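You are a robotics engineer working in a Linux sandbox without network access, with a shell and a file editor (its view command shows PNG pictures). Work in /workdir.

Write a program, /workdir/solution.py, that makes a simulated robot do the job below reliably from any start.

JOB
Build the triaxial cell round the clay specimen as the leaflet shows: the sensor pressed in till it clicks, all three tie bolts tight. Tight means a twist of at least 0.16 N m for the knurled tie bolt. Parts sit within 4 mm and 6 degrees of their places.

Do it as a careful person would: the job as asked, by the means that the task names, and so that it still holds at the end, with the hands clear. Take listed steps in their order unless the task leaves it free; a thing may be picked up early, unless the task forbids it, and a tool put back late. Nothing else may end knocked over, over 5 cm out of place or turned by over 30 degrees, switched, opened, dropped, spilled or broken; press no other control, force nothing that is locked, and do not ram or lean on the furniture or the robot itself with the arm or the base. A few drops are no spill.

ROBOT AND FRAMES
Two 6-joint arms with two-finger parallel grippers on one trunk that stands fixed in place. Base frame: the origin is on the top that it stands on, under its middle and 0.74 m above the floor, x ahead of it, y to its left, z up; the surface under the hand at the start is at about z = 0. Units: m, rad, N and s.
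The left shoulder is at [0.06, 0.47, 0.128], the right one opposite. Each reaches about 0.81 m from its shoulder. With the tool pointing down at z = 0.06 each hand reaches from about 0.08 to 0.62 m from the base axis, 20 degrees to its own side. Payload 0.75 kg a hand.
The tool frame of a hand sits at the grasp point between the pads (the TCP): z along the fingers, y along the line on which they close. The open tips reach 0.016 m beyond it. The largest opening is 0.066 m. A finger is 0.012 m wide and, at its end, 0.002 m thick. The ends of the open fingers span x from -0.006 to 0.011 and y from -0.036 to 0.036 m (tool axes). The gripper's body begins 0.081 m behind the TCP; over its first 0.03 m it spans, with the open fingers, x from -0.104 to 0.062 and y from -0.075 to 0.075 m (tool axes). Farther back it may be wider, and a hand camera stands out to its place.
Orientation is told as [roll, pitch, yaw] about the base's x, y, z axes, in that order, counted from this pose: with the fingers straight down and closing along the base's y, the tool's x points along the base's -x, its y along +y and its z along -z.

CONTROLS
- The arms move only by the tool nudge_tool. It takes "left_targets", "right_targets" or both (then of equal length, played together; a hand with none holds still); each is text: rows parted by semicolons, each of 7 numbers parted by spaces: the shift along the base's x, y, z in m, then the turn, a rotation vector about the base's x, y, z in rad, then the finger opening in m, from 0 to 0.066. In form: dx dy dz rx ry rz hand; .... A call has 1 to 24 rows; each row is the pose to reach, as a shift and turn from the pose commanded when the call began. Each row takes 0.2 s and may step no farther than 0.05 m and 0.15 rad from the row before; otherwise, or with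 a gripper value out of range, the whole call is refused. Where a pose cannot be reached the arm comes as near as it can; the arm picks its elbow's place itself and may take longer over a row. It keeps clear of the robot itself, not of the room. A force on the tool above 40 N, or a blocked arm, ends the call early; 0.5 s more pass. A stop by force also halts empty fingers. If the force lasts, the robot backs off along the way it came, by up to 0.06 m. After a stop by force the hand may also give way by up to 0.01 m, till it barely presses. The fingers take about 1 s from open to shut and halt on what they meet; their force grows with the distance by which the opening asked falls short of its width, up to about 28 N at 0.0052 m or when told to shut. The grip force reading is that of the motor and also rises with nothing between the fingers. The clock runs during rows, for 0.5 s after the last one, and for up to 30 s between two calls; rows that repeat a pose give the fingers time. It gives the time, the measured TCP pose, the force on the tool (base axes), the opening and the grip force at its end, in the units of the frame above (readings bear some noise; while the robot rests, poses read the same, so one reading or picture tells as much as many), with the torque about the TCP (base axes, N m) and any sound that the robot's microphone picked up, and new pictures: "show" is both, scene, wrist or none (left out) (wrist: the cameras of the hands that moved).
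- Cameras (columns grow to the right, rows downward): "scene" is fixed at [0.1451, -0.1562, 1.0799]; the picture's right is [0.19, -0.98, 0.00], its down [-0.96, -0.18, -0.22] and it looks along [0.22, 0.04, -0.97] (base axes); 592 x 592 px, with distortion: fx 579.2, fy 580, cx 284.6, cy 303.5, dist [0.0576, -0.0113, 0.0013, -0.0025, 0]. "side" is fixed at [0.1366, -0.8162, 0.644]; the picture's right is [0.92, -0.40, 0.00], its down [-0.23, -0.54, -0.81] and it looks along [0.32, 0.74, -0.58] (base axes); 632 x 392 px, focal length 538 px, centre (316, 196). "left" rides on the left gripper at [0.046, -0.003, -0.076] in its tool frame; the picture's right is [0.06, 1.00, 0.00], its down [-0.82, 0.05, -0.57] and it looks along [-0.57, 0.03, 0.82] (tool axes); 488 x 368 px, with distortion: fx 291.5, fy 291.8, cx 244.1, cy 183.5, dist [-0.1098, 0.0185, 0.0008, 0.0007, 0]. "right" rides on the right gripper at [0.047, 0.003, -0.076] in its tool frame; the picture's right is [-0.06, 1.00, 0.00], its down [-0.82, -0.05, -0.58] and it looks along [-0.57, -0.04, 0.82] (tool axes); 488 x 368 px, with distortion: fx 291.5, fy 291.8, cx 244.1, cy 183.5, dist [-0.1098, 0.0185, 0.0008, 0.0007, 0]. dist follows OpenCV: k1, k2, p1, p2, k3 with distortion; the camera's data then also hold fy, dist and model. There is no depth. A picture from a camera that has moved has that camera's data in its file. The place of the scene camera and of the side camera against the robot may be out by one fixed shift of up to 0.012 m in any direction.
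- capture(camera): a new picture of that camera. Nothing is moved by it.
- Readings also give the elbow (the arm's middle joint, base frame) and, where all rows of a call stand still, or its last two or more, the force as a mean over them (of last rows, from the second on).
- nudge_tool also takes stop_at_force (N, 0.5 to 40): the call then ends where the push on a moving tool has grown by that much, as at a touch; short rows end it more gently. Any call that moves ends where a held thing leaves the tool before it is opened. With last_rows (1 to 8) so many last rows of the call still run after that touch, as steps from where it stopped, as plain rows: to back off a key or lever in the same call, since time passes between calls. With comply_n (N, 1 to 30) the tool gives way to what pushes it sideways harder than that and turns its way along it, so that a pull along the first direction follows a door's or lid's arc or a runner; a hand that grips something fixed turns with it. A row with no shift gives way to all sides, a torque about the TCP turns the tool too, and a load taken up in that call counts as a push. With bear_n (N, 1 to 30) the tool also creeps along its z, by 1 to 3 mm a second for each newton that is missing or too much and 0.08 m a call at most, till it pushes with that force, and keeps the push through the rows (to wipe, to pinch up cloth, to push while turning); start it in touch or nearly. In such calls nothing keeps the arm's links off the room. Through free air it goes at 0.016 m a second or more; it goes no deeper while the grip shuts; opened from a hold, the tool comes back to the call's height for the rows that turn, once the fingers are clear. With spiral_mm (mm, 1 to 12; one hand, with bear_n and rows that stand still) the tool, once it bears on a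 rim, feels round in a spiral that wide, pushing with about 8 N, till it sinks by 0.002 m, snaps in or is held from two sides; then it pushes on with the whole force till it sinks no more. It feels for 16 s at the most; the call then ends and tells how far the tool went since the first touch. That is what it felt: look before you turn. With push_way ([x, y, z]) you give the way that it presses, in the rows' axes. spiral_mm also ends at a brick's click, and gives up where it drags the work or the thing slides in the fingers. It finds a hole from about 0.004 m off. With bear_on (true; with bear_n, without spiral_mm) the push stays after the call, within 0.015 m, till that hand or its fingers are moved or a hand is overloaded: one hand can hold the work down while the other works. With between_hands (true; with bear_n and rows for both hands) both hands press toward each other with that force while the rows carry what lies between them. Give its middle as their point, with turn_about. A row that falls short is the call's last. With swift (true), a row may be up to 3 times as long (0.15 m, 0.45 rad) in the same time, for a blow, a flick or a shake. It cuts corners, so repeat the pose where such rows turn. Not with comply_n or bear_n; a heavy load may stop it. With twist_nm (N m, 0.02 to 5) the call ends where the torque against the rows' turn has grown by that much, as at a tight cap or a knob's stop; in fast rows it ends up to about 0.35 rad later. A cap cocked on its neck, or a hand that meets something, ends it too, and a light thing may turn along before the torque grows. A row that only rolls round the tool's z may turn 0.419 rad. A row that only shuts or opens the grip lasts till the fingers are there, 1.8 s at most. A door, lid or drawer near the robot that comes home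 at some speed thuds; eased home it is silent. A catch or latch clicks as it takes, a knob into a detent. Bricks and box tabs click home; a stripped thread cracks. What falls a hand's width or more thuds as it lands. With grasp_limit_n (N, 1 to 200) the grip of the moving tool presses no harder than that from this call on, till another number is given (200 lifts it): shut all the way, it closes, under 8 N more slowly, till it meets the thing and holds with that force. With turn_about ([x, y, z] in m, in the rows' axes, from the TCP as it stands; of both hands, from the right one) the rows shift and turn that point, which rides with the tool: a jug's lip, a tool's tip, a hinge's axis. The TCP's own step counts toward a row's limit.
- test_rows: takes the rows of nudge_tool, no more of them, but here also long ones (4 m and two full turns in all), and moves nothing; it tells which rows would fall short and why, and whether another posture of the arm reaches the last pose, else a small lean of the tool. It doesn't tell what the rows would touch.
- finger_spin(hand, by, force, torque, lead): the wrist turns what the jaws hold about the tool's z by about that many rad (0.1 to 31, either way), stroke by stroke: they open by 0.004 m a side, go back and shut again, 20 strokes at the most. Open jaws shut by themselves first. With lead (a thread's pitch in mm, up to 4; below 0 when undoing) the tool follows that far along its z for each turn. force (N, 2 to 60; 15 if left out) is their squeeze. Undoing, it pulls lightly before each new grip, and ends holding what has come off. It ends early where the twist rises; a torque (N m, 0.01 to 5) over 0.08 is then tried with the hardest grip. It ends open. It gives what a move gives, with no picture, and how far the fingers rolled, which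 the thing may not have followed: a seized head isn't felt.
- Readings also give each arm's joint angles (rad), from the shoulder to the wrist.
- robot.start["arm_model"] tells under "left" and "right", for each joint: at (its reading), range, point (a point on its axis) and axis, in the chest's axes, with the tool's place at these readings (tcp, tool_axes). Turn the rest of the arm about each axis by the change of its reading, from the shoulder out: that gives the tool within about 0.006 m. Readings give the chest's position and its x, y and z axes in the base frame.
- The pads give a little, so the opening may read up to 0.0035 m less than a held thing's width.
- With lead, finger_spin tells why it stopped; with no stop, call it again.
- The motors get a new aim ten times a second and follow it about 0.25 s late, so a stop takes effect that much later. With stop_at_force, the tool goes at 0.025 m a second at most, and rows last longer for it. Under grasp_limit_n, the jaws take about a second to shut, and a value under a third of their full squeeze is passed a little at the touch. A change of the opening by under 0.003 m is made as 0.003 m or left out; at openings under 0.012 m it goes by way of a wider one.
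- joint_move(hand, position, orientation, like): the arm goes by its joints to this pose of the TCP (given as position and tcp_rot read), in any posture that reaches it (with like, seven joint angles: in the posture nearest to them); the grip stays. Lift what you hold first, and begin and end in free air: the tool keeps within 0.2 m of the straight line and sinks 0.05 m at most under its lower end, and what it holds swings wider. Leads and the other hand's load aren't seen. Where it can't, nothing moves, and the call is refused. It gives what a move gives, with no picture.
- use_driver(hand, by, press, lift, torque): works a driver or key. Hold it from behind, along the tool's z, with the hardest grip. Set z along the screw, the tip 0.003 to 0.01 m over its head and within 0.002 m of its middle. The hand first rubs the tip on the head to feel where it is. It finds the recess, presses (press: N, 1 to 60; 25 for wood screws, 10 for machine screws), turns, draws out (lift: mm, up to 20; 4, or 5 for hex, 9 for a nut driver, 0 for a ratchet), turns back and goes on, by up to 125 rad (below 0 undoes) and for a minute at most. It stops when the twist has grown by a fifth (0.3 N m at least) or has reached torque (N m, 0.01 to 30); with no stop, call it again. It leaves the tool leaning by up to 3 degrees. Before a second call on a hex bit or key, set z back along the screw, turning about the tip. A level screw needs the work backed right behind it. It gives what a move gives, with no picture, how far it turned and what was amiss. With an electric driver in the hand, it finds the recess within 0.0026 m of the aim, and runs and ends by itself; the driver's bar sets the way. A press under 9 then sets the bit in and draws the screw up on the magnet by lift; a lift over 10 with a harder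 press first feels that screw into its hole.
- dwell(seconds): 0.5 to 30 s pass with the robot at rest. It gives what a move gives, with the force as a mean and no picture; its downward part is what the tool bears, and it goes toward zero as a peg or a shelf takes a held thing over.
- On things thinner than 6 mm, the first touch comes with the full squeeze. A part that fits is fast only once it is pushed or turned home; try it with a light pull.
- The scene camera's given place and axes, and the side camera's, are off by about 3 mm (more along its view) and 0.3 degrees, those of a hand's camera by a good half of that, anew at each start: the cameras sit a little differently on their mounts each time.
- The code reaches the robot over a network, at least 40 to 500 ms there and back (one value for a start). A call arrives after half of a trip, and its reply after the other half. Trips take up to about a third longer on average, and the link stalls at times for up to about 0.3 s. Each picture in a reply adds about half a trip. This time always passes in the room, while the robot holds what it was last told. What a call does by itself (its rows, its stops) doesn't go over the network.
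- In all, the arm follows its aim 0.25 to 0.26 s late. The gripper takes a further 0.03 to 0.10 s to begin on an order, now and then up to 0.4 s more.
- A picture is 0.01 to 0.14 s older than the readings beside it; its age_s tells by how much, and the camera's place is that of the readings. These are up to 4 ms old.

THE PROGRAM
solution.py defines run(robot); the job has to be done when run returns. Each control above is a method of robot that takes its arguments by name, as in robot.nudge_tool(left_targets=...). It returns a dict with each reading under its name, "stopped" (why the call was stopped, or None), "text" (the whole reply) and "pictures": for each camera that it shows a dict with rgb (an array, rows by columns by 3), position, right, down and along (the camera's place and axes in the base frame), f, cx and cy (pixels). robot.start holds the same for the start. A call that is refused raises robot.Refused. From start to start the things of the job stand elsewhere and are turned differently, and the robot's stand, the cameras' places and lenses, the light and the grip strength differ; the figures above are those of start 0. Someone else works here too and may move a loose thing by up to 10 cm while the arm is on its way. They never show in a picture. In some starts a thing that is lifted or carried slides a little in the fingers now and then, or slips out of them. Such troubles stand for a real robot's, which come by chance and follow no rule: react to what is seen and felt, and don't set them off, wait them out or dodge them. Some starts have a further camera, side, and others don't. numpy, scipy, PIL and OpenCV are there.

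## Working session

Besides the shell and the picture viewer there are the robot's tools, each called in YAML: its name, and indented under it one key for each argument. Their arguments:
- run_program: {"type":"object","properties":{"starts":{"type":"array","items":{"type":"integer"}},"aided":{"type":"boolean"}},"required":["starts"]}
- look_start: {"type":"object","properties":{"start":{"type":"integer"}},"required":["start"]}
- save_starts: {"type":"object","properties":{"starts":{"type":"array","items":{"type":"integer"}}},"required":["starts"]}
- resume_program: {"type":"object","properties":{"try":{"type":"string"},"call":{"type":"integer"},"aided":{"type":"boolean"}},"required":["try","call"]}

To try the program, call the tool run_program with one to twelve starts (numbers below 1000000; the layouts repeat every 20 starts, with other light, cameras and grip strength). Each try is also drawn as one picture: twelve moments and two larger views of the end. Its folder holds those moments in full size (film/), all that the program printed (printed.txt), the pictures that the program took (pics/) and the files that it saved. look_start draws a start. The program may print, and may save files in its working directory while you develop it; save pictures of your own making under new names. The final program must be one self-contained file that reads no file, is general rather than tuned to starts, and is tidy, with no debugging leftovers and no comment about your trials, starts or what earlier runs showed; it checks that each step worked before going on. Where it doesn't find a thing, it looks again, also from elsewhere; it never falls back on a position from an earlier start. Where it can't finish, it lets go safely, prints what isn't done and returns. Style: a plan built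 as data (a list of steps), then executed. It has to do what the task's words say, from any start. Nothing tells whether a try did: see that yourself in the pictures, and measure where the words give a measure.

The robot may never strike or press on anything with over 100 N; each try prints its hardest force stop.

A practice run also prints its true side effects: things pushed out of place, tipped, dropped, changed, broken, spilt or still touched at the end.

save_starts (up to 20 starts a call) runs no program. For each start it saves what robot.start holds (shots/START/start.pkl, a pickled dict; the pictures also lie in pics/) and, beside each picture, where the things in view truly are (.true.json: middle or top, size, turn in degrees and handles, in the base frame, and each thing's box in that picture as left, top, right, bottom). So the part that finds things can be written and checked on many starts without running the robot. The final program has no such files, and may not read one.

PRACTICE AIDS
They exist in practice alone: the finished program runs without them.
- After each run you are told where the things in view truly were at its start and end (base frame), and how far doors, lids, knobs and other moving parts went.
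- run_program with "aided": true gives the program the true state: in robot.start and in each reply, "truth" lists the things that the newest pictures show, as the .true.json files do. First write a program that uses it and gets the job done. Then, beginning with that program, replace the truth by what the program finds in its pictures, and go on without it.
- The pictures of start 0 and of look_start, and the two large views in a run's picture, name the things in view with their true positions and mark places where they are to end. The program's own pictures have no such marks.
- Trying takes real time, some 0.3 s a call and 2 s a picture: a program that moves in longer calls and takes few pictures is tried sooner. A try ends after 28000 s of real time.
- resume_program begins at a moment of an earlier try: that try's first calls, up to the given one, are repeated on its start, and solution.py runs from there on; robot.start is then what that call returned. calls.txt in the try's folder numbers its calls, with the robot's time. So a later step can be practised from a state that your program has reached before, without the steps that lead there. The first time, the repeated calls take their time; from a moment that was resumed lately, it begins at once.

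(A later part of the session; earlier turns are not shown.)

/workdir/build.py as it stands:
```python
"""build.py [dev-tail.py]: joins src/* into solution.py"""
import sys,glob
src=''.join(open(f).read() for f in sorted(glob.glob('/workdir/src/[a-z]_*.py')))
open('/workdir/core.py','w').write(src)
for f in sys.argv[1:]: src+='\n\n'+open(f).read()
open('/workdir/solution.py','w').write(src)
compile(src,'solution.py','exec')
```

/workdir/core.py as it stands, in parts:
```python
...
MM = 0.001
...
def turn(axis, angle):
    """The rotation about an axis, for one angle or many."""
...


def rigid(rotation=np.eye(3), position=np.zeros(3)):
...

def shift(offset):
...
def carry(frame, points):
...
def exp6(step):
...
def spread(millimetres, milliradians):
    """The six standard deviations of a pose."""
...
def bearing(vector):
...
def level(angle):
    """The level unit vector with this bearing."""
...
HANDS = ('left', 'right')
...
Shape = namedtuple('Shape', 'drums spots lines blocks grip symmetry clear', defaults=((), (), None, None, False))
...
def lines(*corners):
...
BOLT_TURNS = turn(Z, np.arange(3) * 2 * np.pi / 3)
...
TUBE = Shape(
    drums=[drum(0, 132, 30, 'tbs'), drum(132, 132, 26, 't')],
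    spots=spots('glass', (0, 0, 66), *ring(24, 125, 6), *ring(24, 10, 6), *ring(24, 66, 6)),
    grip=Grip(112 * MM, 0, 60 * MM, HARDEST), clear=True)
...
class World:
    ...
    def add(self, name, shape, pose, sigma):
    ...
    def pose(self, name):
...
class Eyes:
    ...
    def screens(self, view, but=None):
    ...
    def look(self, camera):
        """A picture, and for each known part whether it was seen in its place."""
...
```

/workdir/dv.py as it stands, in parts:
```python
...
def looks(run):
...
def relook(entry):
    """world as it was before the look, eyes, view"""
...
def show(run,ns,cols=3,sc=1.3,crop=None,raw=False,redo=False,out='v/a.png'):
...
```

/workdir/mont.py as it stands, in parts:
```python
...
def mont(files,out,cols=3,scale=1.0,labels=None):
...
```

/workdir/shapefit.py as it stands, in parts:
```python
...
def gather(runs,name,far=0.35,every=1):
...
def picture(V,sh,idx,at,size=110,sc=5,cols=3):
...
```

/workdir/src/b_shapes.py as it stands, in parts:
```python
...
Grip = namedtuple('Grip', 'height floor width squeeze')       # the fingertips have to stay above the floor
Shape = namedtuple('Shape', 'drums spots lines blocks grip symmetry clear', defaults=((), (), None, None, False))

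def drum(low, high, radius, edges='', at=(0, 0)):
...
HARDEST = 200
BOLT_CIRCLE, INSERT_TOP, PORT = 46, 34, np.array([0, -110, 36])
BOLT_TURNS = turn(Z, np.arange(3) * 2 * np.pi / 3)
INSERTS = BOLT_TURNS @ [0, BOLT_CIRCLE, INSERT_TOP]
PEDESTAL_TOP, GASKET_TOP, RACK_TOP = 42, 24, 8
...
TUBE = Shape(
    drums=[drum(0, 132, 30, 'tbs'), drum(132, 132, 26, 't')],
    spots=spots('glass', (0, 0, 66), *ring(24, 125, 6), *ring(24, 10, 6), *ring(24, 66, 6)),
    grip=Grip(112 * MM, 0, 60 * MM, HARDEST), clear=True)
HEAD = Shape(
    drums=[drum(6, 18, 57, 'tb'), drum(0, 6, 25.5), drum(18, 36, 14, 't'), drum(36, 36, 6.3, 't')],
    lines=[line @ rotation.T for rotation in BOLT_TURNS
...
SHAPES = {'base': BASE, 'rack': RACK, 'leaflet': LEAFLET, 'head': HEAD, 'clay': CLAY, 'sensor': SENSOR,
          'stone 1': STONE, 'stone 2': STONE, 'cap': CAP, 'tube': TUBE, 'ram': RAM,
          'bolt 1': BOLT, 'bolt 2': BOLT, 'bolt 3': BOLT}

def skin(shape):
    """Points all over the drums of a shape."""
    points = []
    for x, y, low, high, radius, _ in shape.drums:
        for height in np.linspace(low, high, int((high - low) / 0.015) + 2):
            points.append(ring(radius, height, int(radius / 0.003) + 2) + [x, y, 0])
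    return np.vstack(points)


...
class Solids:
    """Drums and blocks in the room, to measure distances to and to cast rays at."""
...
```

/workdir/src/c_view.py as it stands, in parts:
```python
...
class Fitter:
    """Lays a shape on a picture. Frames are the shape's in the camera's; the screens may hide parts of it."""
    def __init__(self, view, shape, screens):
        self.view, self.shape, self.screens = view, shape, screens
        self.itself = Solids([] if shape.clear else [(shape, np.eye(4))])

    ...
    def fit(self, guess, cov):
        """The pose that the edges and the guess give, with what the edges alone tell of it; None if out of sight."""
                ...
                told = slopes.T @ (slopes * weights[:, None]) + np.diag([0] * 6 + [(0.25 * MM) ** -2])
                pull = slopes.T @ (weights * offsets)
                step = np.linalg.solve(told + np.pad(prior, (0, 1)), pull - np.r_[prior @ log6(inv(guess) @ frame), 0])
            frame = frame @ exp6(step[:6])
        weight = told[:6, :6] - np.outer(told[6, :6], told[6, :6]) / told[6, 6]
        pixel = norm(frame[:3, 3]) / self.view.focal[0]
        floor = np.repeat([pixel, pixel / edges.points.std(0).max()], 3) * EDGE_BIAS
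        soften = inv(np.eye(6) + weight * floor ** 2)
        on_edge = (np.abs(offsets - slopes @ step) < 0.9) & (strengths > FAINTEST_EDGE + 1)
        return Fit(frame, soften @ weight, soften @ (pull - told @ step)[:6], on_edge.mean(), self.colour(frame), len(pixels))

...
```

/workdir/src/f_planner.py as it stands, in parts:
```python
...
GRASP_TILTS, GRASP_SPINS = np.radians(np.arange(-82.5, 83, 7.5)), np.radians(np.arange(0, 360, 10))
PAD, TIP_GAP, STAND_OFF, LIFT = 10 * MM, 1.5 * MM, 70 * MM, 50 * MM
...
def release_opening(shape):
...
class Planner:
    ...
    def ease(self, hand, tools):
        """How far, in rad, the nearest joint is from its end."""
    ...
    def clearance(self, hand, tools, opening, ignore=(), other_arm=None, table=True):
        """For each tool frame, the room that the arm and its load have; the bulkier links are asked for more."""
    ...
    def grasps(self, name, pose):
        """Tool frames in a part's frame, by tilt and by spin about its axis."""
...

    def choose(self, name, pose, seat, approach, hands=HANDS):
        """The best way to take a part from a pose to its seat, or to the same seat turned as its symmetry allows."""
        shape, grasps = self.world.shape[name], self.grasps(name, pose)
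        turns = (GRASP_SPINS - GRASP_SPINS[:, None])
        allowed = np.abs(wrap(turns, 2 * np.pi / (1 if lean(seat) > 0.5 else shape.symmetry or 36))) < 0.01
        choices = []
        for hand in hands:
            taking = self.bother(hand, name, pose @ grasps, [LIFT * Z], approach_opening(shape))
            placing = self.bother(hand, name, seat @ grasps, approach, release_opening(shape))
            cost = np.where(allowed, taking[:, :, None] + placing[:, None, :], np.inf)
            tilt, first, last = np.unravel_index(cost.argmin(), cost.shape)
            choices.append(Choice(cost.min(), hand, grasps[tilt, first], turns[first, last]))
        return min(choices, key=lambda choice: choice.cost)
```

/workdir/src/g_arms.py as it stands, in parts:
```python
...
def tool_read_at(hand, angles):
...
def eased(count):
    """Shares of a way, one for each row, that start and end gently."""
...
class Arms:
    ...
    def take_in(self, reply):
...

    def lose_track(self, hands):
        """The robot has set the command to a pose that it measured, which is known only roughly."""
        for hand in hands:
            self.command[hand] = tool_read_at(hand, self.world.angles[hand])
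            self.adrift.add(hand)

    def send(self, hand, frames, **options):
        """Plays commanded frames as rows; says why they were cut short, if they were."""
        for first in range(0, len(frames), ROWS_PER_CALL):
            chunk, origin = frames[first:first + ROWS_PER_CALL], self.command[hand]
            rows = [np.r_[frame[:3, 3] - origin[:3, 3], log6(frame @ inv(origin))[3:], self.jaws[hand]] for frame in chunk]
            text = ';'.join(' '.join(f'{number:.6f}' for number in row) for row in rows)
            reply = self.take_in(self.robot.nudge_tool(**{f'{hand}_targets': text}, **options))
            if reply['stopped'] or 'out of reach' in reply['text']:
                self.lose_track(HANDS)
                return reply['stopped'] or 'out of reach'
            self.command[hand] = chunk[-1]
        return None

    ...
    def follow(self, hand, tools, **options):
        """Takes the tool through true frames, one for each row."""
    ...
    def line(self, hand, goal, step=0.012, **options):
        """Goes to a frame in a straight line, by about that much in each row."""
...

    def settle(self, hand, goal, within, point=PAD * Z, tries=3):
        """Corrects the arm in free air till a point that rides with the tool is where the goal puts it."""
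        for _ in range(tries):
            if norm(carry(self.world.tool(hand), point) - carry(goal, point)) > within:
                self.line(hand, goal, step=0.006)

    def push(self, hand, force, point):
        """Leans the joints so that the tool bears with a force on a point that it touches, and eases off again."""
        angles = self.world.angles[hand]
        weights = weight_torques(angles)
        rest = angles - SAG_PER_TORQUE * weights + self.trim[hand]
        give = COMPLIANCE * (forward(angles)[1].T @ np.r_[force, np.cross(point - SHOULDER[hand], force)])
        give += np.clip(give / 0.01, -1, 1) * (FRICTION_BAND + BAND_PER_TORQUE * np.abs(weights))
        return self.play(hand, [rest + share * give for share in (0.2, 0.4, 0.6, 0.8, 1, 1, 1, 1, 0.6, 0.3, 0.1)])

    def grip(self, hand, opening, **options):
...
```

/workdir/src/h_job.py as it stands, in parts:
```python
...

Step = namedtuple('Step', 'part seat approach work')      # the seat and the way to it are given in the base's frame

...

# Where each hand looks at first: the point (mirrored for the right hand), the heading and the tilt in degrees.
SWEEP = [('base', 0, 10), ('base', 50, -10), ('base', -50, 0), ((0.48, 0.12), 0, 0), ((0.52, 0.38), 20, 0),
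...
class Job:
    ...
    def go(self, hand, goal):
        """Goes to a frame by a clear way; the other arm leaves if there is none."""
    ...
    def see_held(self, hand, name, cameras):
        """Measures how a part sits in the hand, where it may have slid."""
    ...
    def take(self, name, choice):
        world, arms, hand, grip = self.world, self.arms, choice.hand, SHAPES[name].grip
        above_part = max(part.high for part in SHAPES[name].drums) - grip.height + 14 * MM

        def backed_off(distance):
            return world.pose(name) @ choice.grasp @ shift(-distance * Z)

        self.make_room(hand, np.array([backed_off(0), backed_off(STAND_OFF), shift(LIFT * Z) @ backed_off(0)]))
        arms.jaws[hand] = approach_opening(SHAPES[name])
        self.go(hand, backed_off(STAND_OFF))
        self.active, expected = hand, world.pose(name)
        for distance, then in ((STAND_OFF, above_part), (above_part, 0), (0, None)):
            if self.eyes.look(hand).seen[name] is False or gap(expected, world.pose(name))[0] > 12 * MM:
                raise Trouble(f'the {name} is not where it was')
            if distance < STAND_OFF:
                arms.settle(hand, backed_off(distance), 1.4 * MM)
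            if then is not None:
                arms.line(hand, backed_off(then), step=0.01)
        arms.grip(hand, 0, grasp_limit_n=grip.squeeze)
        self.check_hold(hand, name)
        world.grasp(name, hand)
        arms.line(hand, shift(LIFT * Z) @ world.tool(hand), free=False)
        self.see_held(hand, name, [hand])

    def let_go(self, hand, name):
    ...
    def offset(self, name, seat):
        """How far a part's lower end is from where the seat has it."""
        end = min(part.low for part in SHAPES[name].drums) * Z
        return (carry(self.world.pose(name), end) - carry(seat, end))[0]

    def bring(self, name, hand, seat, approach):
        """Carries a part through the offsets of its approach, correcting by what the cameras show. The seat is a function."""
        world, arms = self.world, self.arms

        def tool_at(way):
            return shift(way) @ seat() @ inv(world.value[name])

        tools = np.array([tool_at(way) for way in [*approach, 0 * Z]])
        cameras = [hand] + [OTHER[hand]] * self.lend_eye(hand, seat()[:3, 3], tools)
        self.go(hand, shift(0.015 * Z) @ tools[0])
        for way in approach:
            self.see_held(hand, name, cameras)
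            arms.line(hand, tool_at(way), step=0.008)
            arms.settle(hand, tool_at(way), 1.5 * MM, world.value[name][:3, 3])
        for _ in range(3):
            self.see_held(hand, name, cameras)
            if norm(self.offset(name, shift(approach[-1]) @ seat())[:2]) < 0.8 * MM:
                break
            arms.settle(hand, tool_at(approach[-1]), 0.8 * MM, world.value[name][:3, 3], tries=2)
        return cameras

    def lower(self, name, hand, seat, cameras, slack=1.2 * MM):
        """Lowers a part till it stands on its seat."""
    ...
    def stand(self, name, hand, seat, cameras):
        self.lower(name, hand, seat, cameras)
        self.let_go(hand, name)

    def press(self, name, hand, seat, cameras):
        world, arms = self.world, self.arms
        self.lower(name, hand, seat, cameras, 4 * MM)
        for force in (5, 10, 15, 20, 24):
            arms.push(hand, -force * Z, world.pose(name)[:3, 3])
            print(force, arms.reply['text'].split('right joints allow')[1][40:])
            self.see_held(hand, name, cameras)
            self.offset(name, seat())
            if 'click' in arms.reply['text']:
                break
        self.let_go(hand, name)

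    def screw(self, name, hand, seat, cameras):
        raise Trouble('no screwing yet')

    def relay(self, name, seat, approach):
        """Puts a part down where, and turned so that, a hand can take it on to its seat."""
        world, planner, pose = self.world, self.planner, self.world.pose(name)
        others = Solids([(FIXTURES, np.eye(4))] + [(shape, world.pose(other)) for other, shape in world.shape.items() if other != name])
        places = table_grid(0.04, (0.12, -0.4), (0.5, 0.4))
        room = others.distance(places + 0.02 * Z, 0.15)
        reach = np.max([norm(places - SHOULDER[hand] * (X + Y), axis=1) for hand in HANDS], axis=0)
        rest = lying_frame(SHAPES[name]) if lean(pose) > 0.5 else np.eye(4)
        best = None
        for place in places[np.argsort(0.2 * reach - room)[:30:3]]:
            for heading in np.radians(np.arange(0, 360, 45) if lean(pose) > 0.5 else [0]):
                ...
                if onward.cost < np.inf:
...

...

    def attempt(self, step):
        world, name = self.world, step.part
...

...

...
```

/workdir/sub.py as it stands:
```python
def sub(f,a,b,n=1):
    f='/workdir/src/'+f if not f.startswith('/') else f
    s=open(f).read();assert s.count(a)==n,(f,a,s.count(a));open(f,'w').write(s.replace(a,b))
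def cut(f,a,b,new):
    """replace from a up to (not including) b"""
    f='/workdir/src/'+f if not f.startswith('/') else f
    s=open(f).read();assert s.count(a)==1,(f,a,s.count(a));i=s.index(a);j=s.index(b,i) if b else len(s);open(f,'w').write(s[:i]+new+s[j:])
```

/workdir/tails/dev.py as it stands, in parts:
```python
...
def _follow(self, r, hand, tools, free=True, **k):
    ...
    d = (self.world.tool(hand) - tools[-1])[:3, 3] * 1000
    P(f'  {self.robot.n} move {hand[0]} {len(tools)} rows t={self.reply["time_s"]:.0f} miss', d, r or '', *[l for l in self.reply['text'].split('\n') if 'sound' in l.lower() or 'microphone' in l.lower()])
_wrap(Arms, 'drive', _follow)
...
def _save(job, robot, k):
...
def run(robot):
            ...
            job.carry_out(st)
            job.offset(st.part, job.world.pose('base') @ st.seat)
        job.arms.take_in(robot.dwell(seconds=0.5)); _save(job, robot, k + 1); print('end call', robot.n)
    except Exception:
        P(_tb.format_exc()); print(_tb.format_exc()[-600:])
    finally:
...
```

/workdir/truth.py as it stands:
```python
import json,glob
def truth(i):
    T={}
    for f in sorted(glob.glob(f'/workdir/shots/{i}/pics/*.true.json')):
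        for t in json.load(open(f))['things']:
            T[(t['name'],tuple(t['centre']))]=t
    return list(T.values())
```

View /workdir/v/a.png

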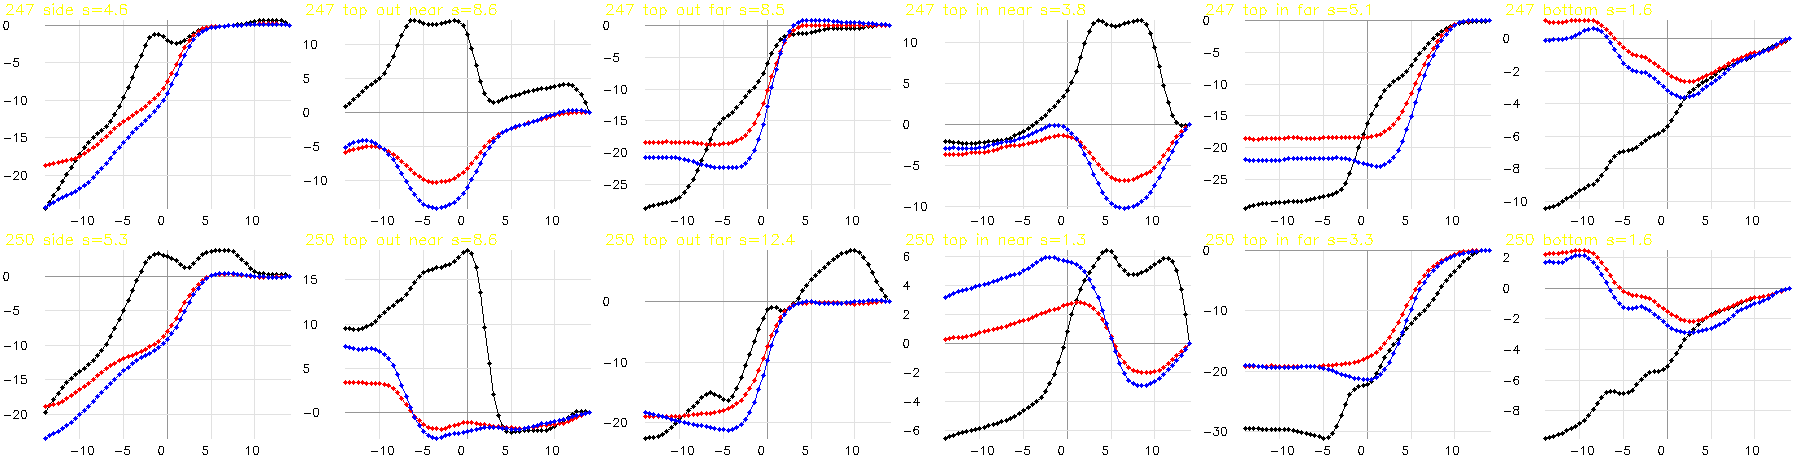

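```bash
cd /workdir && python3 - <<'E'
from sub import *
sub('c_view.py',"on_edge = (np.abs(offsets - slopes @ step) < 0.9) &","on_edge = (np.abs(offsets - slopes @ step) < max(0.9, 0.35 * MM / pixel)) &")
E
python3 build.py; cat > t_e.py <<'E'
from dv import *
A=TUBE;B=TUBE._replace(clear=False);C=B._replace(drums=B.drums[:1])
rows=[]
for run in ['016_start18','012_start18']:
  for n,K in looks(run).items():
    if K[1].get('tube') is None: continue
    w,e,v=relook(K);fr=K[2]['tube']
    if 'tube' not in w.shape: continue
    r=[]
    for S in (A,B,C):
        f=Fitter(v,S,e.screens(v,'tube')).fit(fr,np.diag(spread(1,8)**2));r+=[f.support*100,f.count] if f else [np.nan]*2
    rows.append([n,norm(fr[:3,3])*1000]+r)
R=np.array(rows);np.set_printoptions(precision=0);print(R[np.argsort(R[:,1])][::3]);print(np.nanmean(R,0))
E
python3 t_e.py
```

```text
[[ 107.  134.   62.   52.   85.   34.   85.   34.]
 [ 278.  191.   45.  238.   53.  193.   88.  103.]
 [ 264.  193.   42.  243.   52.  197.   88.  106.]
 [  74.  223.   80.   30.   80.   30.   96.   25.]
 [  89.  224.   80.   30.   80.   30.   96.   25.]
 [  86.  224.   80.   30.   80.   30.   96.   25.]
 [  83.  224.   77.   35.   77.   35.   96.   25.]
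 [ 247.  226.   55.  271.   64.  231.   91.  141.]
 [  91.  247.   76.   91.   93.   54.   93.   54.]
 [  82.  248.   78.   93.   91.   55.   91.   55.]
 [  76.  253.   78.   97.   92.   61.   92.   61.]
 [ 245.  262.   67.  266.   77.  231.   94.  141.]
 [  67.  264.   77.  104.   88.   68.   88.   68.]
 [ 161.  364.   79.   85.   97.   61.   97.   61.]
 [ 257.  364.   76.  229.   87.  200.   90.  136.]
 [ 298.  365.   75.  228.   82.  199.   88.  133.]
 [ 199.  383.   72.  195.   79.  169.   85.  131.]
 [ 189.  397.   74.  207.   79.  185.   88.  138.]
 [ 203.  433.   64.  195.   69.  175.   77.  132.]
 [ 235.  469.   81.   59.   90.   41.   90.   41.]
 [ 213. 1170.   69.   90.   71.   75.   73.   52.]]
[166. 306.  71. 130.  80. 105.  89.  77.]
```

```bash
cd /workdir && python3 - <<'E'
from sub import *
sub('b_shapes.py',"drums=[drum(0, 132, 30, 'tbs'), drum(132, 132, 26, 't')],","drums=[drum(0, 132, 30, 'tbs')],")
sub('b_shapes.py',"60 * MM, HARDEST), clear=True)","60 * MM, HARDEST))")
sub('b_shapes.py',"'drums spots lines blocks grip symmetry clear', defaults=((), (), None, None, False))","'drums spots lines blocks grip symmetry', defaults=((), (), None, None))")
sub('c_view.py',"Solids([] if shape.clear else [(shape, np.eye(4))])","Solids([(shape, np.eye(4))])")
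cut('h_job.py',"        for force in (5, 10","        self.let_go(hand, name)\n\n    def screw","""        for force in (15, 19, 23):
            arms.push(hand, -force * Z, world.pose(name)[:3, 3])
            heard = arms.reply['text']
            self.see_held(hand, name, cameras)
            if 'snap' in heard:
                break
""")
s=open('tails/dev.py').read()
s=s.replace("if 'sound' in l.lower() or 'microphone' in l.lower()","if 'heard' in l")
open('tails/dev.py','w').write(s)
E
cat > dl <<'E'
#!/bin/bash
# ./dl run [from-pattern] : compact dev log
f=runs/$1/dev.txt
sed -n "/${2:-.}/,/${3:-NEVER}/p" $f | sed -e 's/ rows t=/@/; s/ miss//; s/ look left ok:/ L:/; s/ look right ok:/ R:/; s/ look scene ok:/ S:/; s/ move / /; s/000000000000[0-9]*//' | awk '/STEP|TAKE/{print ""} {printf "%s|", $0} END{print ""}' | tr -s ' '
E
chmod +x dl; ./mk "dict(last=7,state='016_start18/state_243.pkl')"
```

```text
(no output)
```

resume_program:
  try: "runs/016_start18"
  call: 243

```text
start 18: the program ran to its end; ended at 616 s after 85 calls; force stops 0; side effects: none; picture: runs/017_start18/film.png
truly, at the start (base frame, m): triaxial cell base middle [0.203, -0.048, 0.021], turned 176.0 degrees; porous stone middle [0.449, -0.1, 0.004], turned 11.0 degrees; clay specimen middle [0.389, -0.117, 0.035], turned 97.0 degrees; porous stone middle [0.223, 0.188, 0.004], turned 107.0 degrees; loading cap middle [0.431, 0.35, 0.008], turned -102.0 degrees; clear tube middle [0.301, 0.165, 0.066], turned 19.0 degrees; head plate middle [0.092, 0.287, 0.018], turned -157.0 degrees; loading ram middle [0.249, -0.316, 0.038], turned -90.0 degrees; pressure sensor middle [0.459, -0.499, 0.012], turned 102.0 degrees; knurled tie bolt middle [0.485,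 -0.262, 0.095], turned -104.0 degrees; knurled tie bolt middle [0.466, -0.34, 0.095], turned -104.0 degrees; knurled tie bolt middle [0.447, -0.418, 0.095], turned -104.0 degrees; bolt rack middle [0.426, -0.33, 0.024], turned -104.0 degrees; leaflet middle [0.66, -0.128, 0.133], turned -95.0 degrees
truly, at the end (base frame, m): triaxial cell base middle [0.203, -0.048, 0.021], turned 176.0 degrees; clay specimen middle [0.202, -0.074, 0.085], turned 113.0 degrees; porous stone middle [0.201, -0.075, 0.046], turned -76.0 degrees; loading cap middle [0.2, -0.076, 0.136], turned -145.0 degrees; clear tube middle [0.2, -0.075, 0.09], turned 3.0 degrees; head plate middle [0.201, -0.075, 0.168], turned -64.0 degrees; loading ram middle [0.249, -0.316, 0.038], turned -90.0 degrees; pressure sensor middle [0.208, 0.035, 0.054], turned -176.0 degrees; knurled tie bolt middle [0.485, -0.262, 0.095], turned -104.0 degrees; knurled tie bolt middle [0.466, -0.34, 0.095], turned -104.0 degrees; knurled tie bolt middle [0.447, -0.418, 0.095], turned -104.0 degrees; bolt rack middle [0.426, -0.33, 0.024], turned -104.0 degrees; leaflet middle [0.66, -0.128, 0.133], turned -95.0 degrees
step 5 tube call 244
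tube: the tube is not in the hand
step 6 head call 296
end call 328
```

```bash
cd /workdir && ./dl 017_start18
```

```text
STEP 5 tube call 244 cpu 0|
TAKE tube left cost 0.7 [-0.4 22.6]| 245 l 17@478 [-0.9 0.4 -0.6] | 246 L: be sr te | 247 l 4@481 [-0.6 1.8 -0.3] | 248 L: be sr te | 249 l 1@483 [ 0.8 -0.1 1.3] | 250 l 1@485 [-0.4 0.5 -0.1] | 251 l 4@487 [-1.1 1.4 -0.3] | 252 L: be sr te b1 | 253 l 1@489 [ 0.2 -1. 0.3] | 254 grip l 0 -> 58.2 32.6 | 255 l 5@494 [-0.4 -1. 1.5] stopped in row 7 (left hand): the held thing left the tool; the commanded pose is now the measured one| 256 grip l 66 -> 66.0 0.1 | 257 l 3@498 [ 0.7 -2. 5.6] | 258 S: be hd cp rm b1 BAD sensor| 260 l 9@504 [ 1. -0.9 -1. ] | 261 L: | 262 l 5@508 [-0.3 -0.5 0.8] | 263 L: be cy sr te |
TAKE tube left cost 0.7 [-0.3 22.5]| 264 l 11@514 [-1. 0.4 -0.4] | 265 L: be sr te | 266 l 4@517 [-0.6 0.7 -0.6] | 267 L: be sr te | 268 l 4@520 [ 0.1 0.9 -0. ] | 269 L: be sr te b1 | 270 grip l 0 -> 57.6 33.3 | 271 l 5@525 [ 0.1 -1.3 -0.5] | 272 L: be sr te | in hand vs plan [-0.2 -0.3 1. -5.3 0.9 -4.6]| 274 r 6@530 [-0.5 -1.2 0. ] | 275 l 20@536 [ 0.9 -0.2 -3.1] | 276 L: te | 277 R: be cy sr cp te | 278 l 2@539 [ 0. 0.4 -1.1] | 279 L: te | 280 R: be cy sr cp te | 281 l 10@544 [ 1.5 -1.4 -0.7] | 282 l 1@546 [ 0.5 -0.3 1. ] | 283 L: te | 284 R: be cy sr te | 285 l 7@550 [-0.8 0.7 2.1] | 286 l 1@551 [ 0.1 -0.1 0.8] | 287 L: be te | 288 R: be sr te | offset tube [ 0.4 -0.5 0.7] lean 0.2| 289 l 3@554 [-0.4 -0.3 1.7] | 290 L: be te | 291 R: be sr te | offset tube [-0.3 -0.7 0.3] lean 0.2| 292 grip l 66 -> 66.0 0.1 | 293 l 8@560 [ 0.4 -0.6 3.2] | 294 L: be te rm | 295 R: be sr te | offset tube [-0.3 -0.5 0.1] lean 0.4|
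STEP 6 head call 296 cpu 7|
TAKE head left cost 0.7 [-90.2 15. ]| 297 l 20@569 [-0.8 0.3 0.9] | 298 L: hd | 299 l 5@572 [0.9 0. 0.3] | 300 L: hd | 301 l 3@575 [ 0.6 0.1 -0.2] | 302 L: hd | 303 grip l 0 -> 27.3 33.0 | 304 l 5@580 [ 0.4 0. -0.1] | 305 L: hd | in hand vs plan [-0.3 0.6 0.2 4.4 -3.2 -3.6]| 306 r 9@584 [ 0.1 0.6 -0.6] | 308 l 25@592 [ 0.1 0. -1.7] | 309 L: hd | 310 R: be hd te | 311 l 2@595 [-0.5 0.8 -3.3] | 312 l 1@596 [ 0.2 -1. -0.9] | 313 L: hd rm | 314 R: be hd te | 315 l 2@599 [-0.2 -0.3 -4.9] | 316 l 1@601 [ 0.5 -1. 2.4] | 317 l 1@602 [-0.4 -0. -2.2] | 318 l 1@604 [ 0.1 -0.3 1.2] | 319 L: hd rm | 320 R: be hd te | offset head [-0. -0.2 0.9] lean 0.0| 321 l 3@608 [ 0. -0.4 1.9] | 322 L: hd rm | 323 R: be hd te | offset head [ 0. -0.5 0.4] lean 0.2| 324 grip l 42 -> 42.3 0.1 | 325 l 8@613 [0.3 0.5 7.4] | 326 L: hd rm | 327 R: be hd te | offset head [-0.1 -0.4 0.1] lean 0.0|
```

```bash
cd /workdir && cat > t_s.py <<'E'
from shapefit import *
c=[]
for run in ['012_start18','014_start18','016_start18','017_start18']:
  for n,K in looks(run).items():
    for k,fr in K[2].items():
        if k.startswith('bolt') and K[0]!='scene':
            p=carry(fr,np.array([[0,0,.16]]))[0];side=1-abs(fr[:3,2]@p/norm(p))
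            if abs(p[0]/p[2])<.7 and abs(p[1]/p[2])<.55 and p[2]>0: c.append((norm(p)/(side+.2),run,n,k))
c.sort();print(c[:8])
ims=[]
for _,run,n,k in c[:6]:
    show(run,[n],sc=6,crop=(k,155,90),out='v/b.png',cols=1);ims.append(cv2.imread('v/b.png'))
mont(ims,'v/a.png',3,1,['']*6)
E
python3 t_s.py
```

```text
[(np.float64(0.3611922663139075), '017_start18', 290, 'bolt 1'), (np.float64(0.3718423352093415), '017_start18', 287, 'bolt 1'), (np.float64(0.3948584037167155), '017_start18', 290, 'bolt 2'), (np.float64(0.4052547412596834), '017_start18', 287, 'bolt 2'), (np.float64(0.4080324942996539), '017_start18', 322, 'bolt 1'), (np.float64(0.42092783814462326), '017_start18', 319, 'bolt 1'), (np.float64(0.42284887873390026), '017_start18', 283, 'bolt 1'), (np.float64(0.4308159360615506), '017_start18', 313, 'bolt 1')]
```

View /workdir/v/a.png

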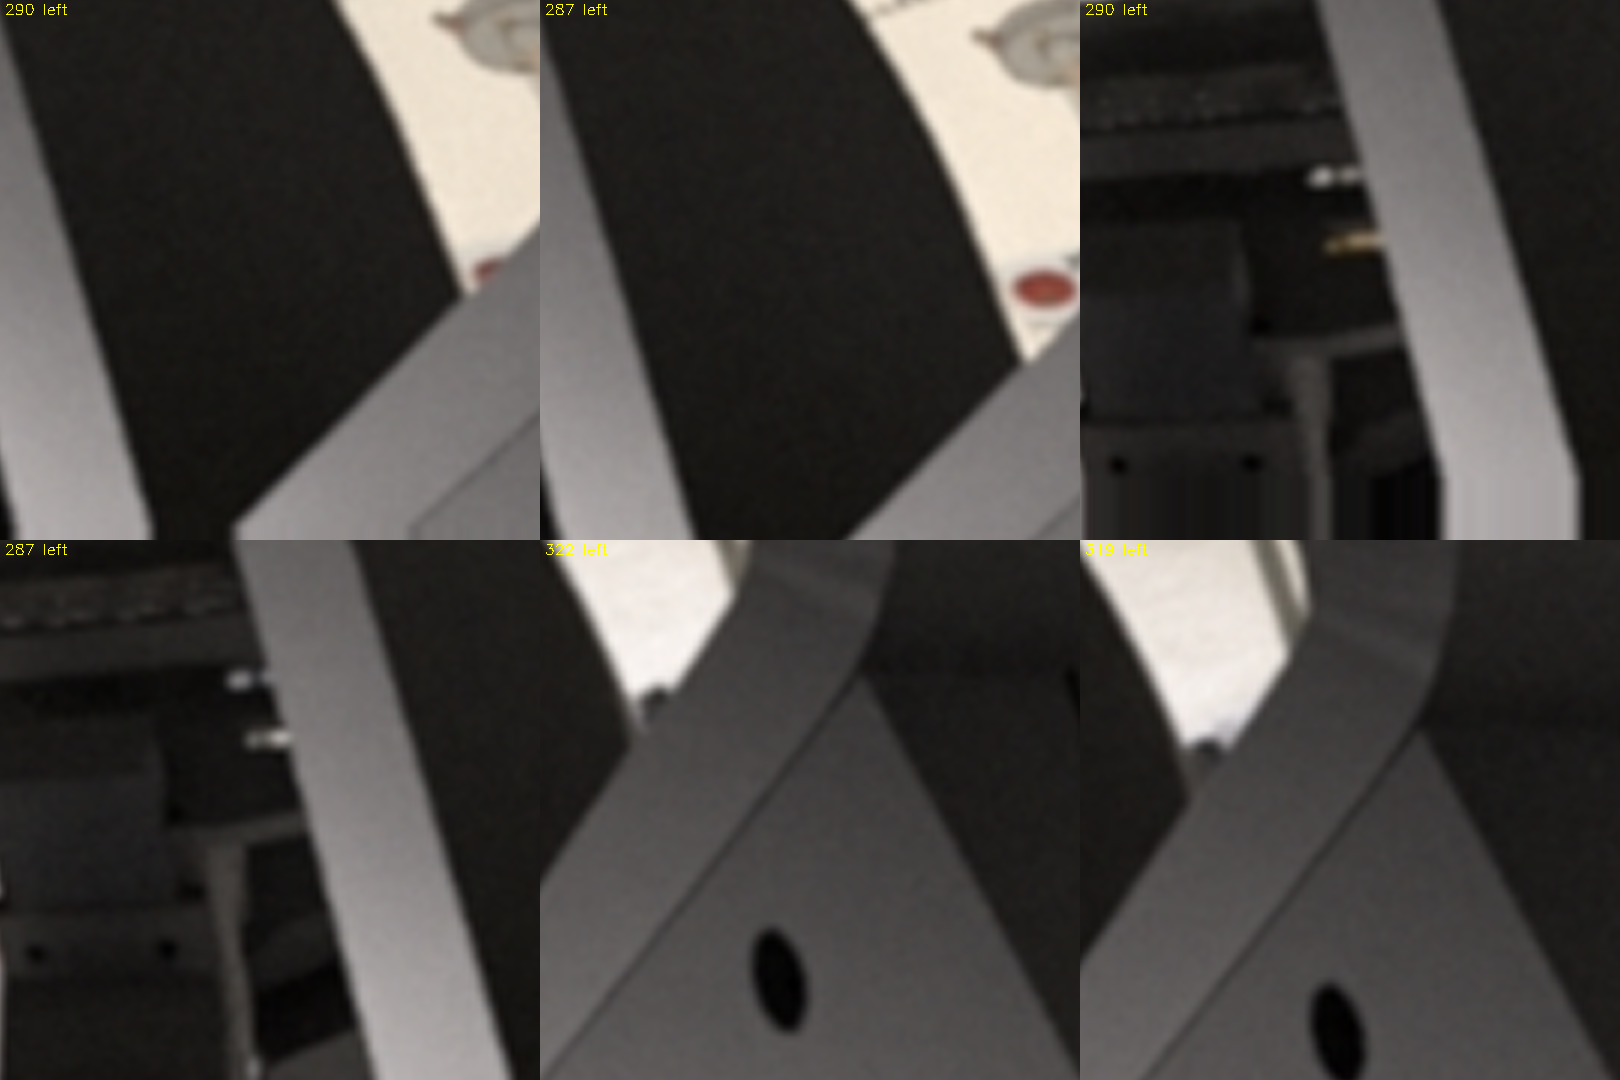

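```bash
cd /workdir && cat > t_s.py <<'E'
from shapefit import *
V=gather(['017_start18'],'head')
def head(R,t,b,R2,br,bt,hr,hw,hw2,r0):
    return Shape(drums=[drum(b,t,R,'tb'),drum(18,bt,br,'t'),drum(bt,bt,hr,'t')],lines=[l@r.T for r in BOLT_TURNS for l in lines((-hw2,56,18),(-hw,r0,18),(hw,r0,18),(hw2,56,18))],spots=[])
sh=fit(V,head,dict(R=57,t=18,b=6,R2=0,br=14,bt=36,hr=6.3,hw=3.5,hw2=3.5,r0=42.6))
near=np.argsort([norm(v[1][:3,3]) for v in V]);picture(V,sh,near[[0,5,9,10]],(0,0,18),330,2.7,2)
E
python3 t_s.py
```

```text
14 views support 0.94 R=57.00(0.09) t=18.01(0.07) b=5.98(0.14) R2=0.00(2.00) br=14.11(0.03) bt=36.12(0.04) hr=6.70(0.03) hw=3.44(0.04) hw2=3.58(0.04) r0=42.72(0.07)
```

View /workdir/v/a.png

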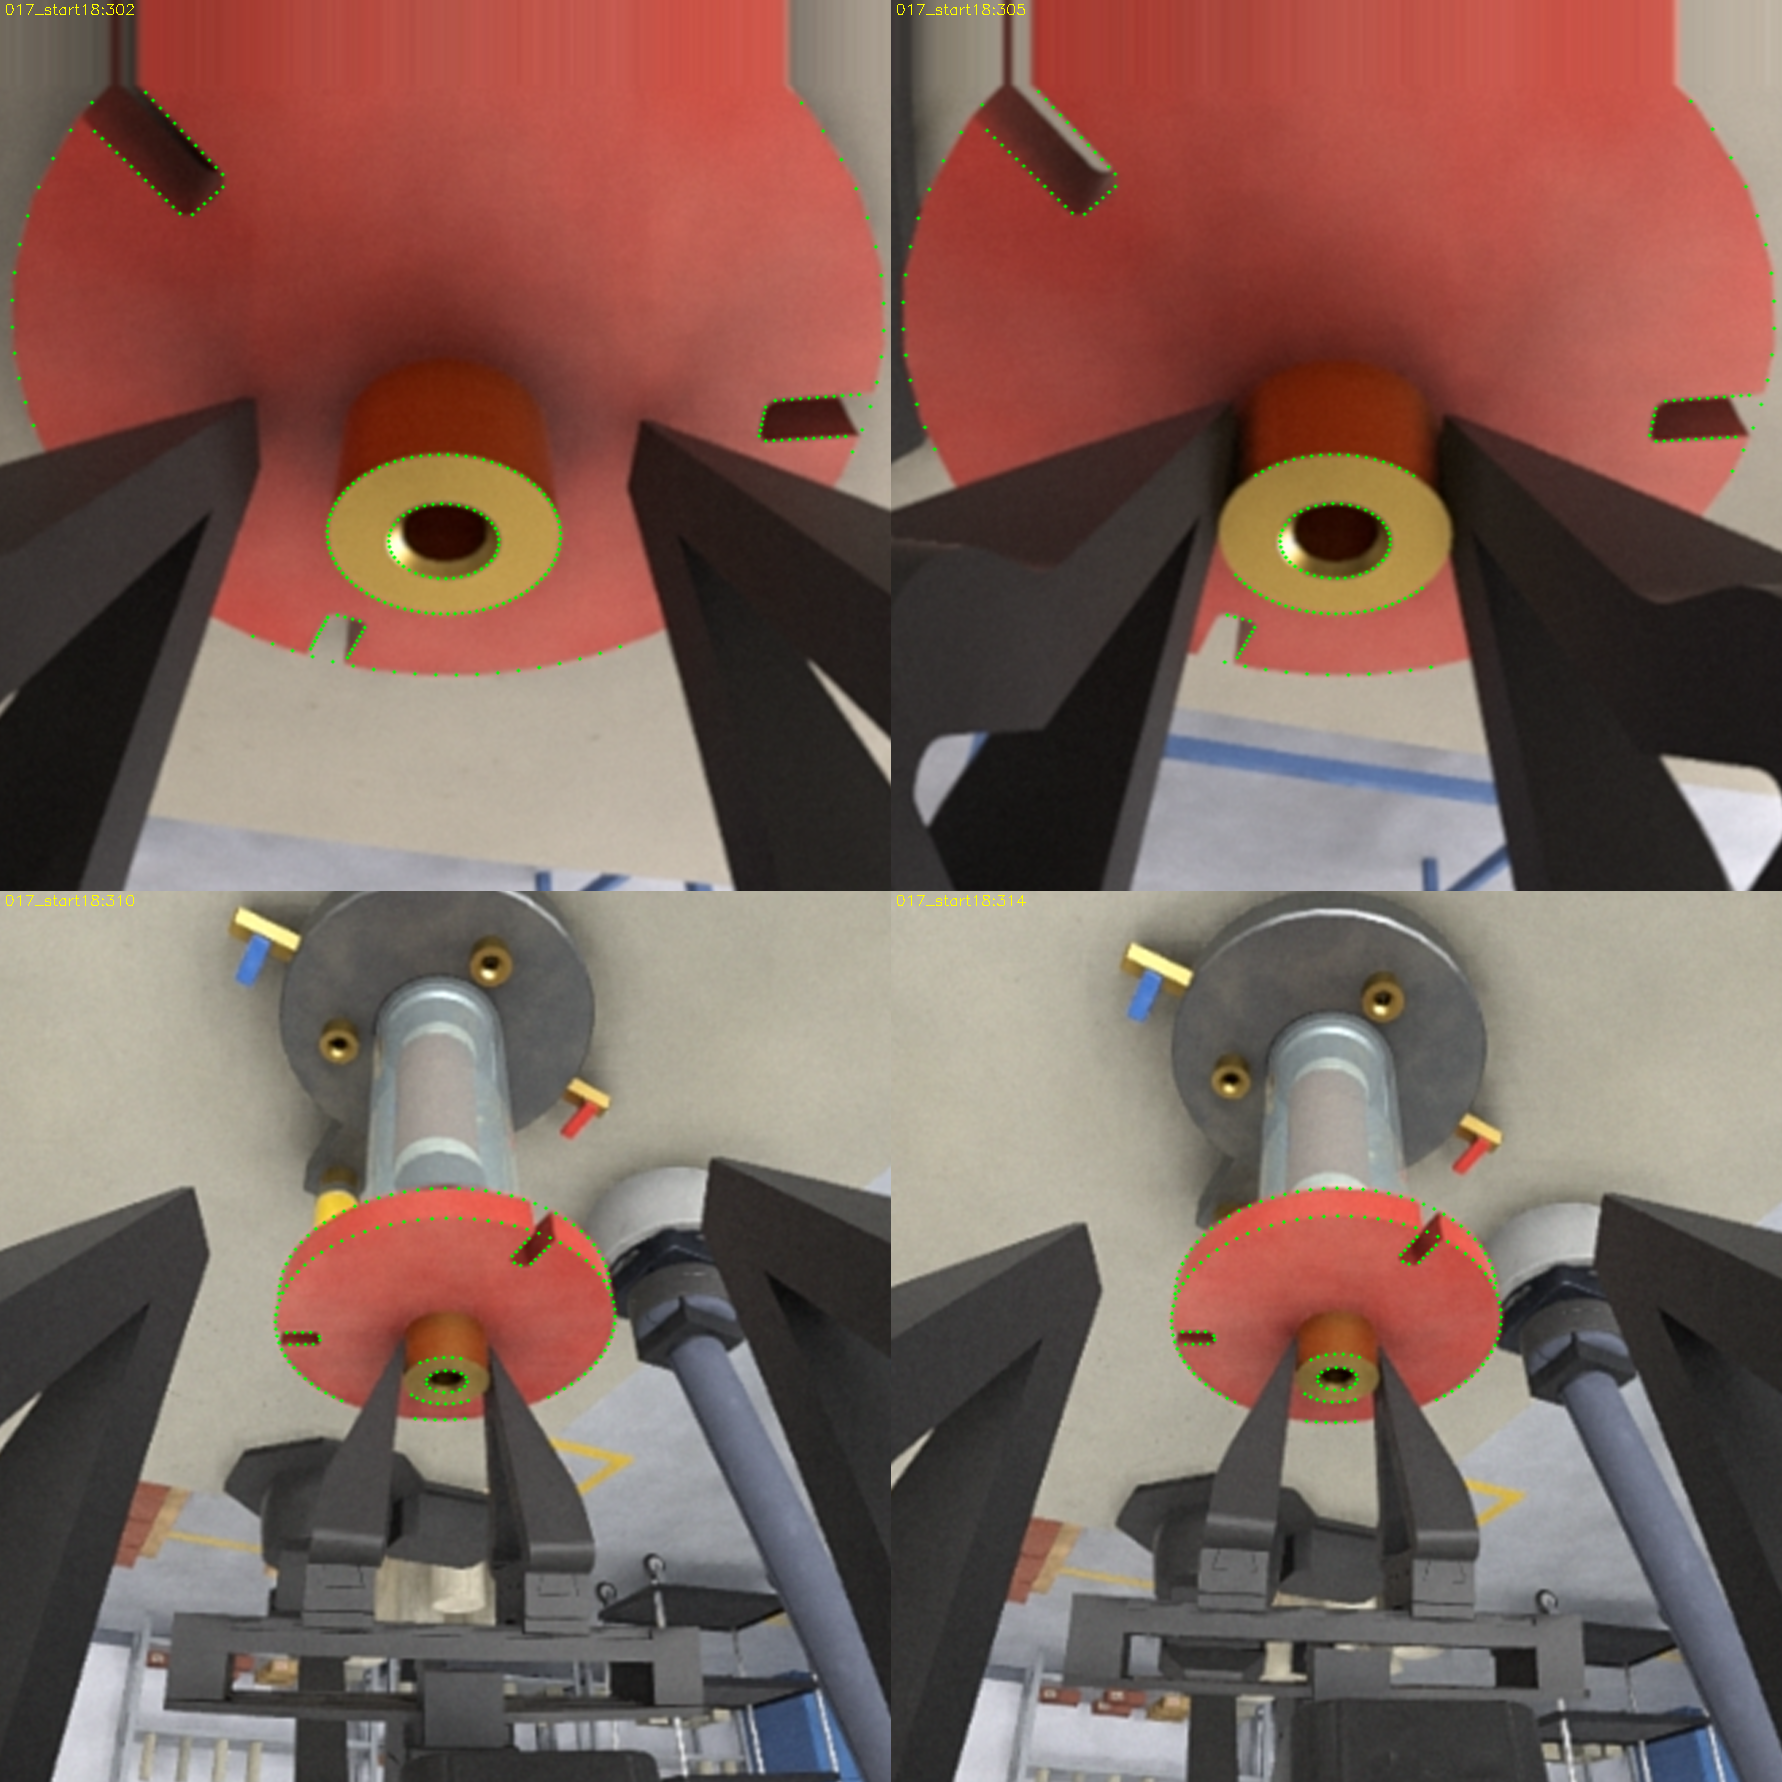

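```bash
cd /workdir && python3 - <<'E'
from sub import *
sub('b_shapes.py',"drum(36, 36, 6.3, 't')","drum(36, 36, 6.7, 't')")
cut('g_arms.py',"    def lose_track(self, hands):","    def send(self",'''    def lose_track(self, hand):
        """The robot has set the command to a pose that it measured, which is known only roughly."""
        self.command[hand] = tool_read_at(hand, self.world.angles[hand])
        self.adrift.add(hand)

''')
sub('g_arms.py',"self.lose_track(HANDS)","self.lose_track(hand)")
cut('g_arms.py',"    def settle(self","    def push(self",'''    def settle(self, hand, goal, within, points=PAD * Z, tries=3):
        """Corrects the arm in free air till points that ride with the tool are where the goal puts them."""
        for _ in range(tries):
            if norm(carry(self.world.tool(hand), points) - carry(goal, points), axis=-1).max() > within:
                self.line(hand, goal, step=0.006)

''')
sub('b_shapes.py',"def skin(shape):",'''def axis_ends(shape):
    return np.outer([min(part.low for part in shape.drums), max(part.high for part in shape.drums)], Z)


def skin(shape):''')
sub('f_planner.py',"    def choose(self, name, pose, seat, approach, hands=HANDS):",'''    def arcs(self, hand, name, pose):
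        """For each grasp of an upright part, through how many rad the hand can turn it clockwise."""
        tools = pose @ self.grasps(name, pose)
        able = (self.ease(hand, tools) > 0.06) & (tools[..., 2, 2] < -0.5)
        if able.any():
            able[able] = self.clearance(hand, tools[able], release_opening(self.world.shape[name]), [name], table=False) > 2.5 * MM
        reached = np.cumprod([np.roll(able, k, axis=1) for k in range(len(GRASP_SPINS))], axis=0)
        return GRASP_SPINS[1] * reached[1:].sum(0)

    def choose(self, name, pose, seat, approach, turning=False, hands=HANDS):''')
sub('f_planner.py',"""            cost = np.where(allowed,""","""            if turning:
                placing += 3 / (self.arcs(hand, name, seat) + 0.01)
            cost = np.where(allowed,""")
cut('h_job.py',"Step = namedtuple","# Where each hand",'''Step = namedtuple('Step', 'part on seat approach work')      # the seat and the way to it are given in the frame of what it is on


def step(part, on, seat, approach, work):
    return Step(part, on, shift(np.array(seat) * MM), np.array(approach) * MM, work)


def plan():
    """The steps of the leaflet. An approach lists the offsets from the seat through which the part comes in."""
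    stack = [step(part, 'base', height * Z, [14 * Z, 4 * Z], 'stand')
             for part, height in (('stone 1', PEDESTAL_TOP), ('clay', 50), ('stone 2', 120), ('cap', 128))]
    bolts = [step(f'bolt {k + 1}', 'base', insert - 2 * Z, [out * level(bearing(insert)) + 8 * Z for out in (24, 17, 8, 0)], 'screw')
             for k, insert in enumerate(INSERTS)]
    return [step('sensor', 'base', PORT + 18 * Z, [26 * Z, 16 * Z], 'press'), *stack,
            step('tube', 'base', GASKET_TOP * Z, [134 * Z, 60 * Z, 12 * Z], 'stand'),
            step('head', 'base', 150 * Z, [20 * Z, 10 * Z], 'stand'), *bolts,
            step('ram', 'head', -6 * Z, [56 * Z, 46 * Z], 'stand')]


''')
sub('h_job.py',"""        end = min(part.low for part in SHAPES[name].drums) * Z
""","""        end = axis_ends(SHAPES[name])[0]
""")
sub('h_job.py',"above_part = max(part.high for part in SHAPES[name].drums) - grip.height + 14 * MM","above_part = axis_ends(SHAPES[name])[1, 2] - grip.height + 14 * MM")
sub('h_job.py',"world.value[name][:3, 3]","carry(world.value[name], axis_ends(SHAPES[name]))",2)
cut('h_job.py',"    def screw(self","    def relay(self",'''    def stroke(self, hand, name, angle, **options):
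        """Takes the hand round a bolt's axis."""
        axis, tool = self.world.pose(name), self.world.tool(hand)
        angles = angle * eased(int(abs(angle) / 0.085) + 2)
        return self.arms.follow(hand, axis @ rigid(turn(Z, angles), 0 * Z) @ inv(axis) @ tool, **options)

    def screw(self, name, hand, seat, cameras):
        world, arms = self.world, self.arms
        for beyond in (0, 2, 4):
            arms.line(hand, shift(-beyond * MM * Z) @ seat() @ inv(world.value[name]), step=0.005, free=False)
            self.see_held(hand, name, cameras)
            self.offset(name, seat())
        raise SystemExit

''')
cut('h_job.py',"    def attempt(self",None,'''    def seat(self, step):
        """Where a part is to go. A bolt is lined up with its slot in the head plate."""
        seat = self.world.pose(step.on) @ step.seat
        if step.work == 'screw':
            way = min(carry(inv(seat) @ self.world.pose('head'), SLOTS * MM), key=lambda way: norm(way[:2]))
            seat = seat @ exp6(np.r_[0 * Z, np.cross(Z, way / norm(way))])
        return seat

    def attempt(self, step):
        world, name = self.world, step.part
        approach = step.approach @ world.pose(step.on)[:3, :3].T
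        choice = self.planner.choose(name, world.pose(name), self.seat(step), approach, step.work == 'screw')
        if choice.cost == np.inf:
            self.relay(name, self.seat(step), approach)
            choice = self.planner.choose(name, world.pose(name), self.seat(step), approach, step.work == 'screw')

        def seat():
            return self.seat(step) @ rigid(turn(Z, choice.turn))

        self.take(name, choice)
        cameras = self.bring(name, choice.hand, seat, approach)
        getattr(self, step.work)(name, choice.hand, seat, cameras)
        for camera in cameras:
            self.eyes.look(camera)
''')
sub('b_shapes.py',"INSERTS = BOLT_TURNS @ [0, BOLT_CIRCLE, INSERT_TOP]","INSERTS, SLOTS = BOLT_TURNS @ [0, BOLT_CIRCLE, INSERT_TOP], BOLT_TURNS @ [0, BOLT_CIRCLE, 12]")
s=open('tails/dev.py').read()
s=s.replace("job.offset(st.part, job.world.pose('base') @ st.seat)","job.offset(st.part, job.seat(st))").replace("    except Exception:\n","    except SystemExit:\n        job.arms.take_in(robot.dwell(seconds=0.5)); _save(job, robot, k); print('exit call', robot.n)\n    except Exception:\n")
open('tails/dev.py','w').write(s)
E
./mk "dict(last=8,state='017_start18/state_328.pkl')"
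```

```text
(no output)
```

resume_program:
  try: "runs/017_start18"
  call: 328

```text
start 18: the program ran to its end; ended at 668 s after 36 calls; force stops 0; side effects: tx bolt is still touched; picture: runs/018_start18/film.png
truly, at the start (base frame, m): triaxial cell base middle [0.203, -0.048, 0.021], turned 176.0 degrees; porous stone middle [0.449, -0.1, 0.004], turned 11.0 degrees; clay specimen middle [0.389, -0.117, 0.035], turned 97.0 degrees; porous stone middle [0.223, 0.188, 0.004], turned 107.0 degrees; loading cap middle [0.431, 0.35, 0.008], turned -102.0 degrees; clear tube middle [0.301, 0.165, 0.066], turned 19.0 degrees; head plate middle [0.092, 0.287, 0.018], turned -157.0 degrees; loading ram middle [0.249, -0.316, 0.038], turned -90.0 degrees; pressure sensor middle [0.459, -0.499, 0.012], turned 102.0 degrees; knurled tie bolt middle [0.485, -0.262, 0.095], turned -104.0 degrees; knurled tie bolt middle [0.466, -0.34, 0.095], turned -104.0 degrees; knurled tie bolt middle [0.447, -0.418, 0.095], turned -104.0 degrees; bolt rack middle [0.426, -0.33, 0.024], turned -104.0 degrees; leaflet middle [0.66, -0.128, 0.133], turned -95.0 degrees
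truly, at the end (base frame, m): triaxial cell base middle [0.203, -0.048, 0.021], turned 176.0 degrees; porous stone middle [0.204, -0.079, 0.124], turned 32.0 degrees; clay specimen middle [0.203, -0.075, 0.085], turned 113.0 degrees; porous stone middle [0.201, -0.076, 0.046], turned -76.0 degrees; loading cap middle [0.202, -0.079, 0.136], turned -146.0 degrees; clear tube middle [0.201, -0.075, 0.09], turned 9.0 degrees; head plate middle [0.201, -0.076, 0.168], turned -64.0 degrees; pressure sensor middle [0.208, 0.035, 0.054], turned -176.0 degrees; knurled tie bolt middle [0.198, -0.121, 0.117], turned -43.0 degrees; knurled tie bolt middle [0.466, -0.34, 0.095], turned -104.0 degrees; knurled tie bolt middle [0.447, -0.418, 0.095], turned -104.0 degrees; bolt rack middle [0.426, -0.33, 0.024], turned -104.0 degrees; leaflet middle [0.66, -0.128, 0.133], turned -95.0 degrees
step 7 bolt 1 call 329
exit call 364
```

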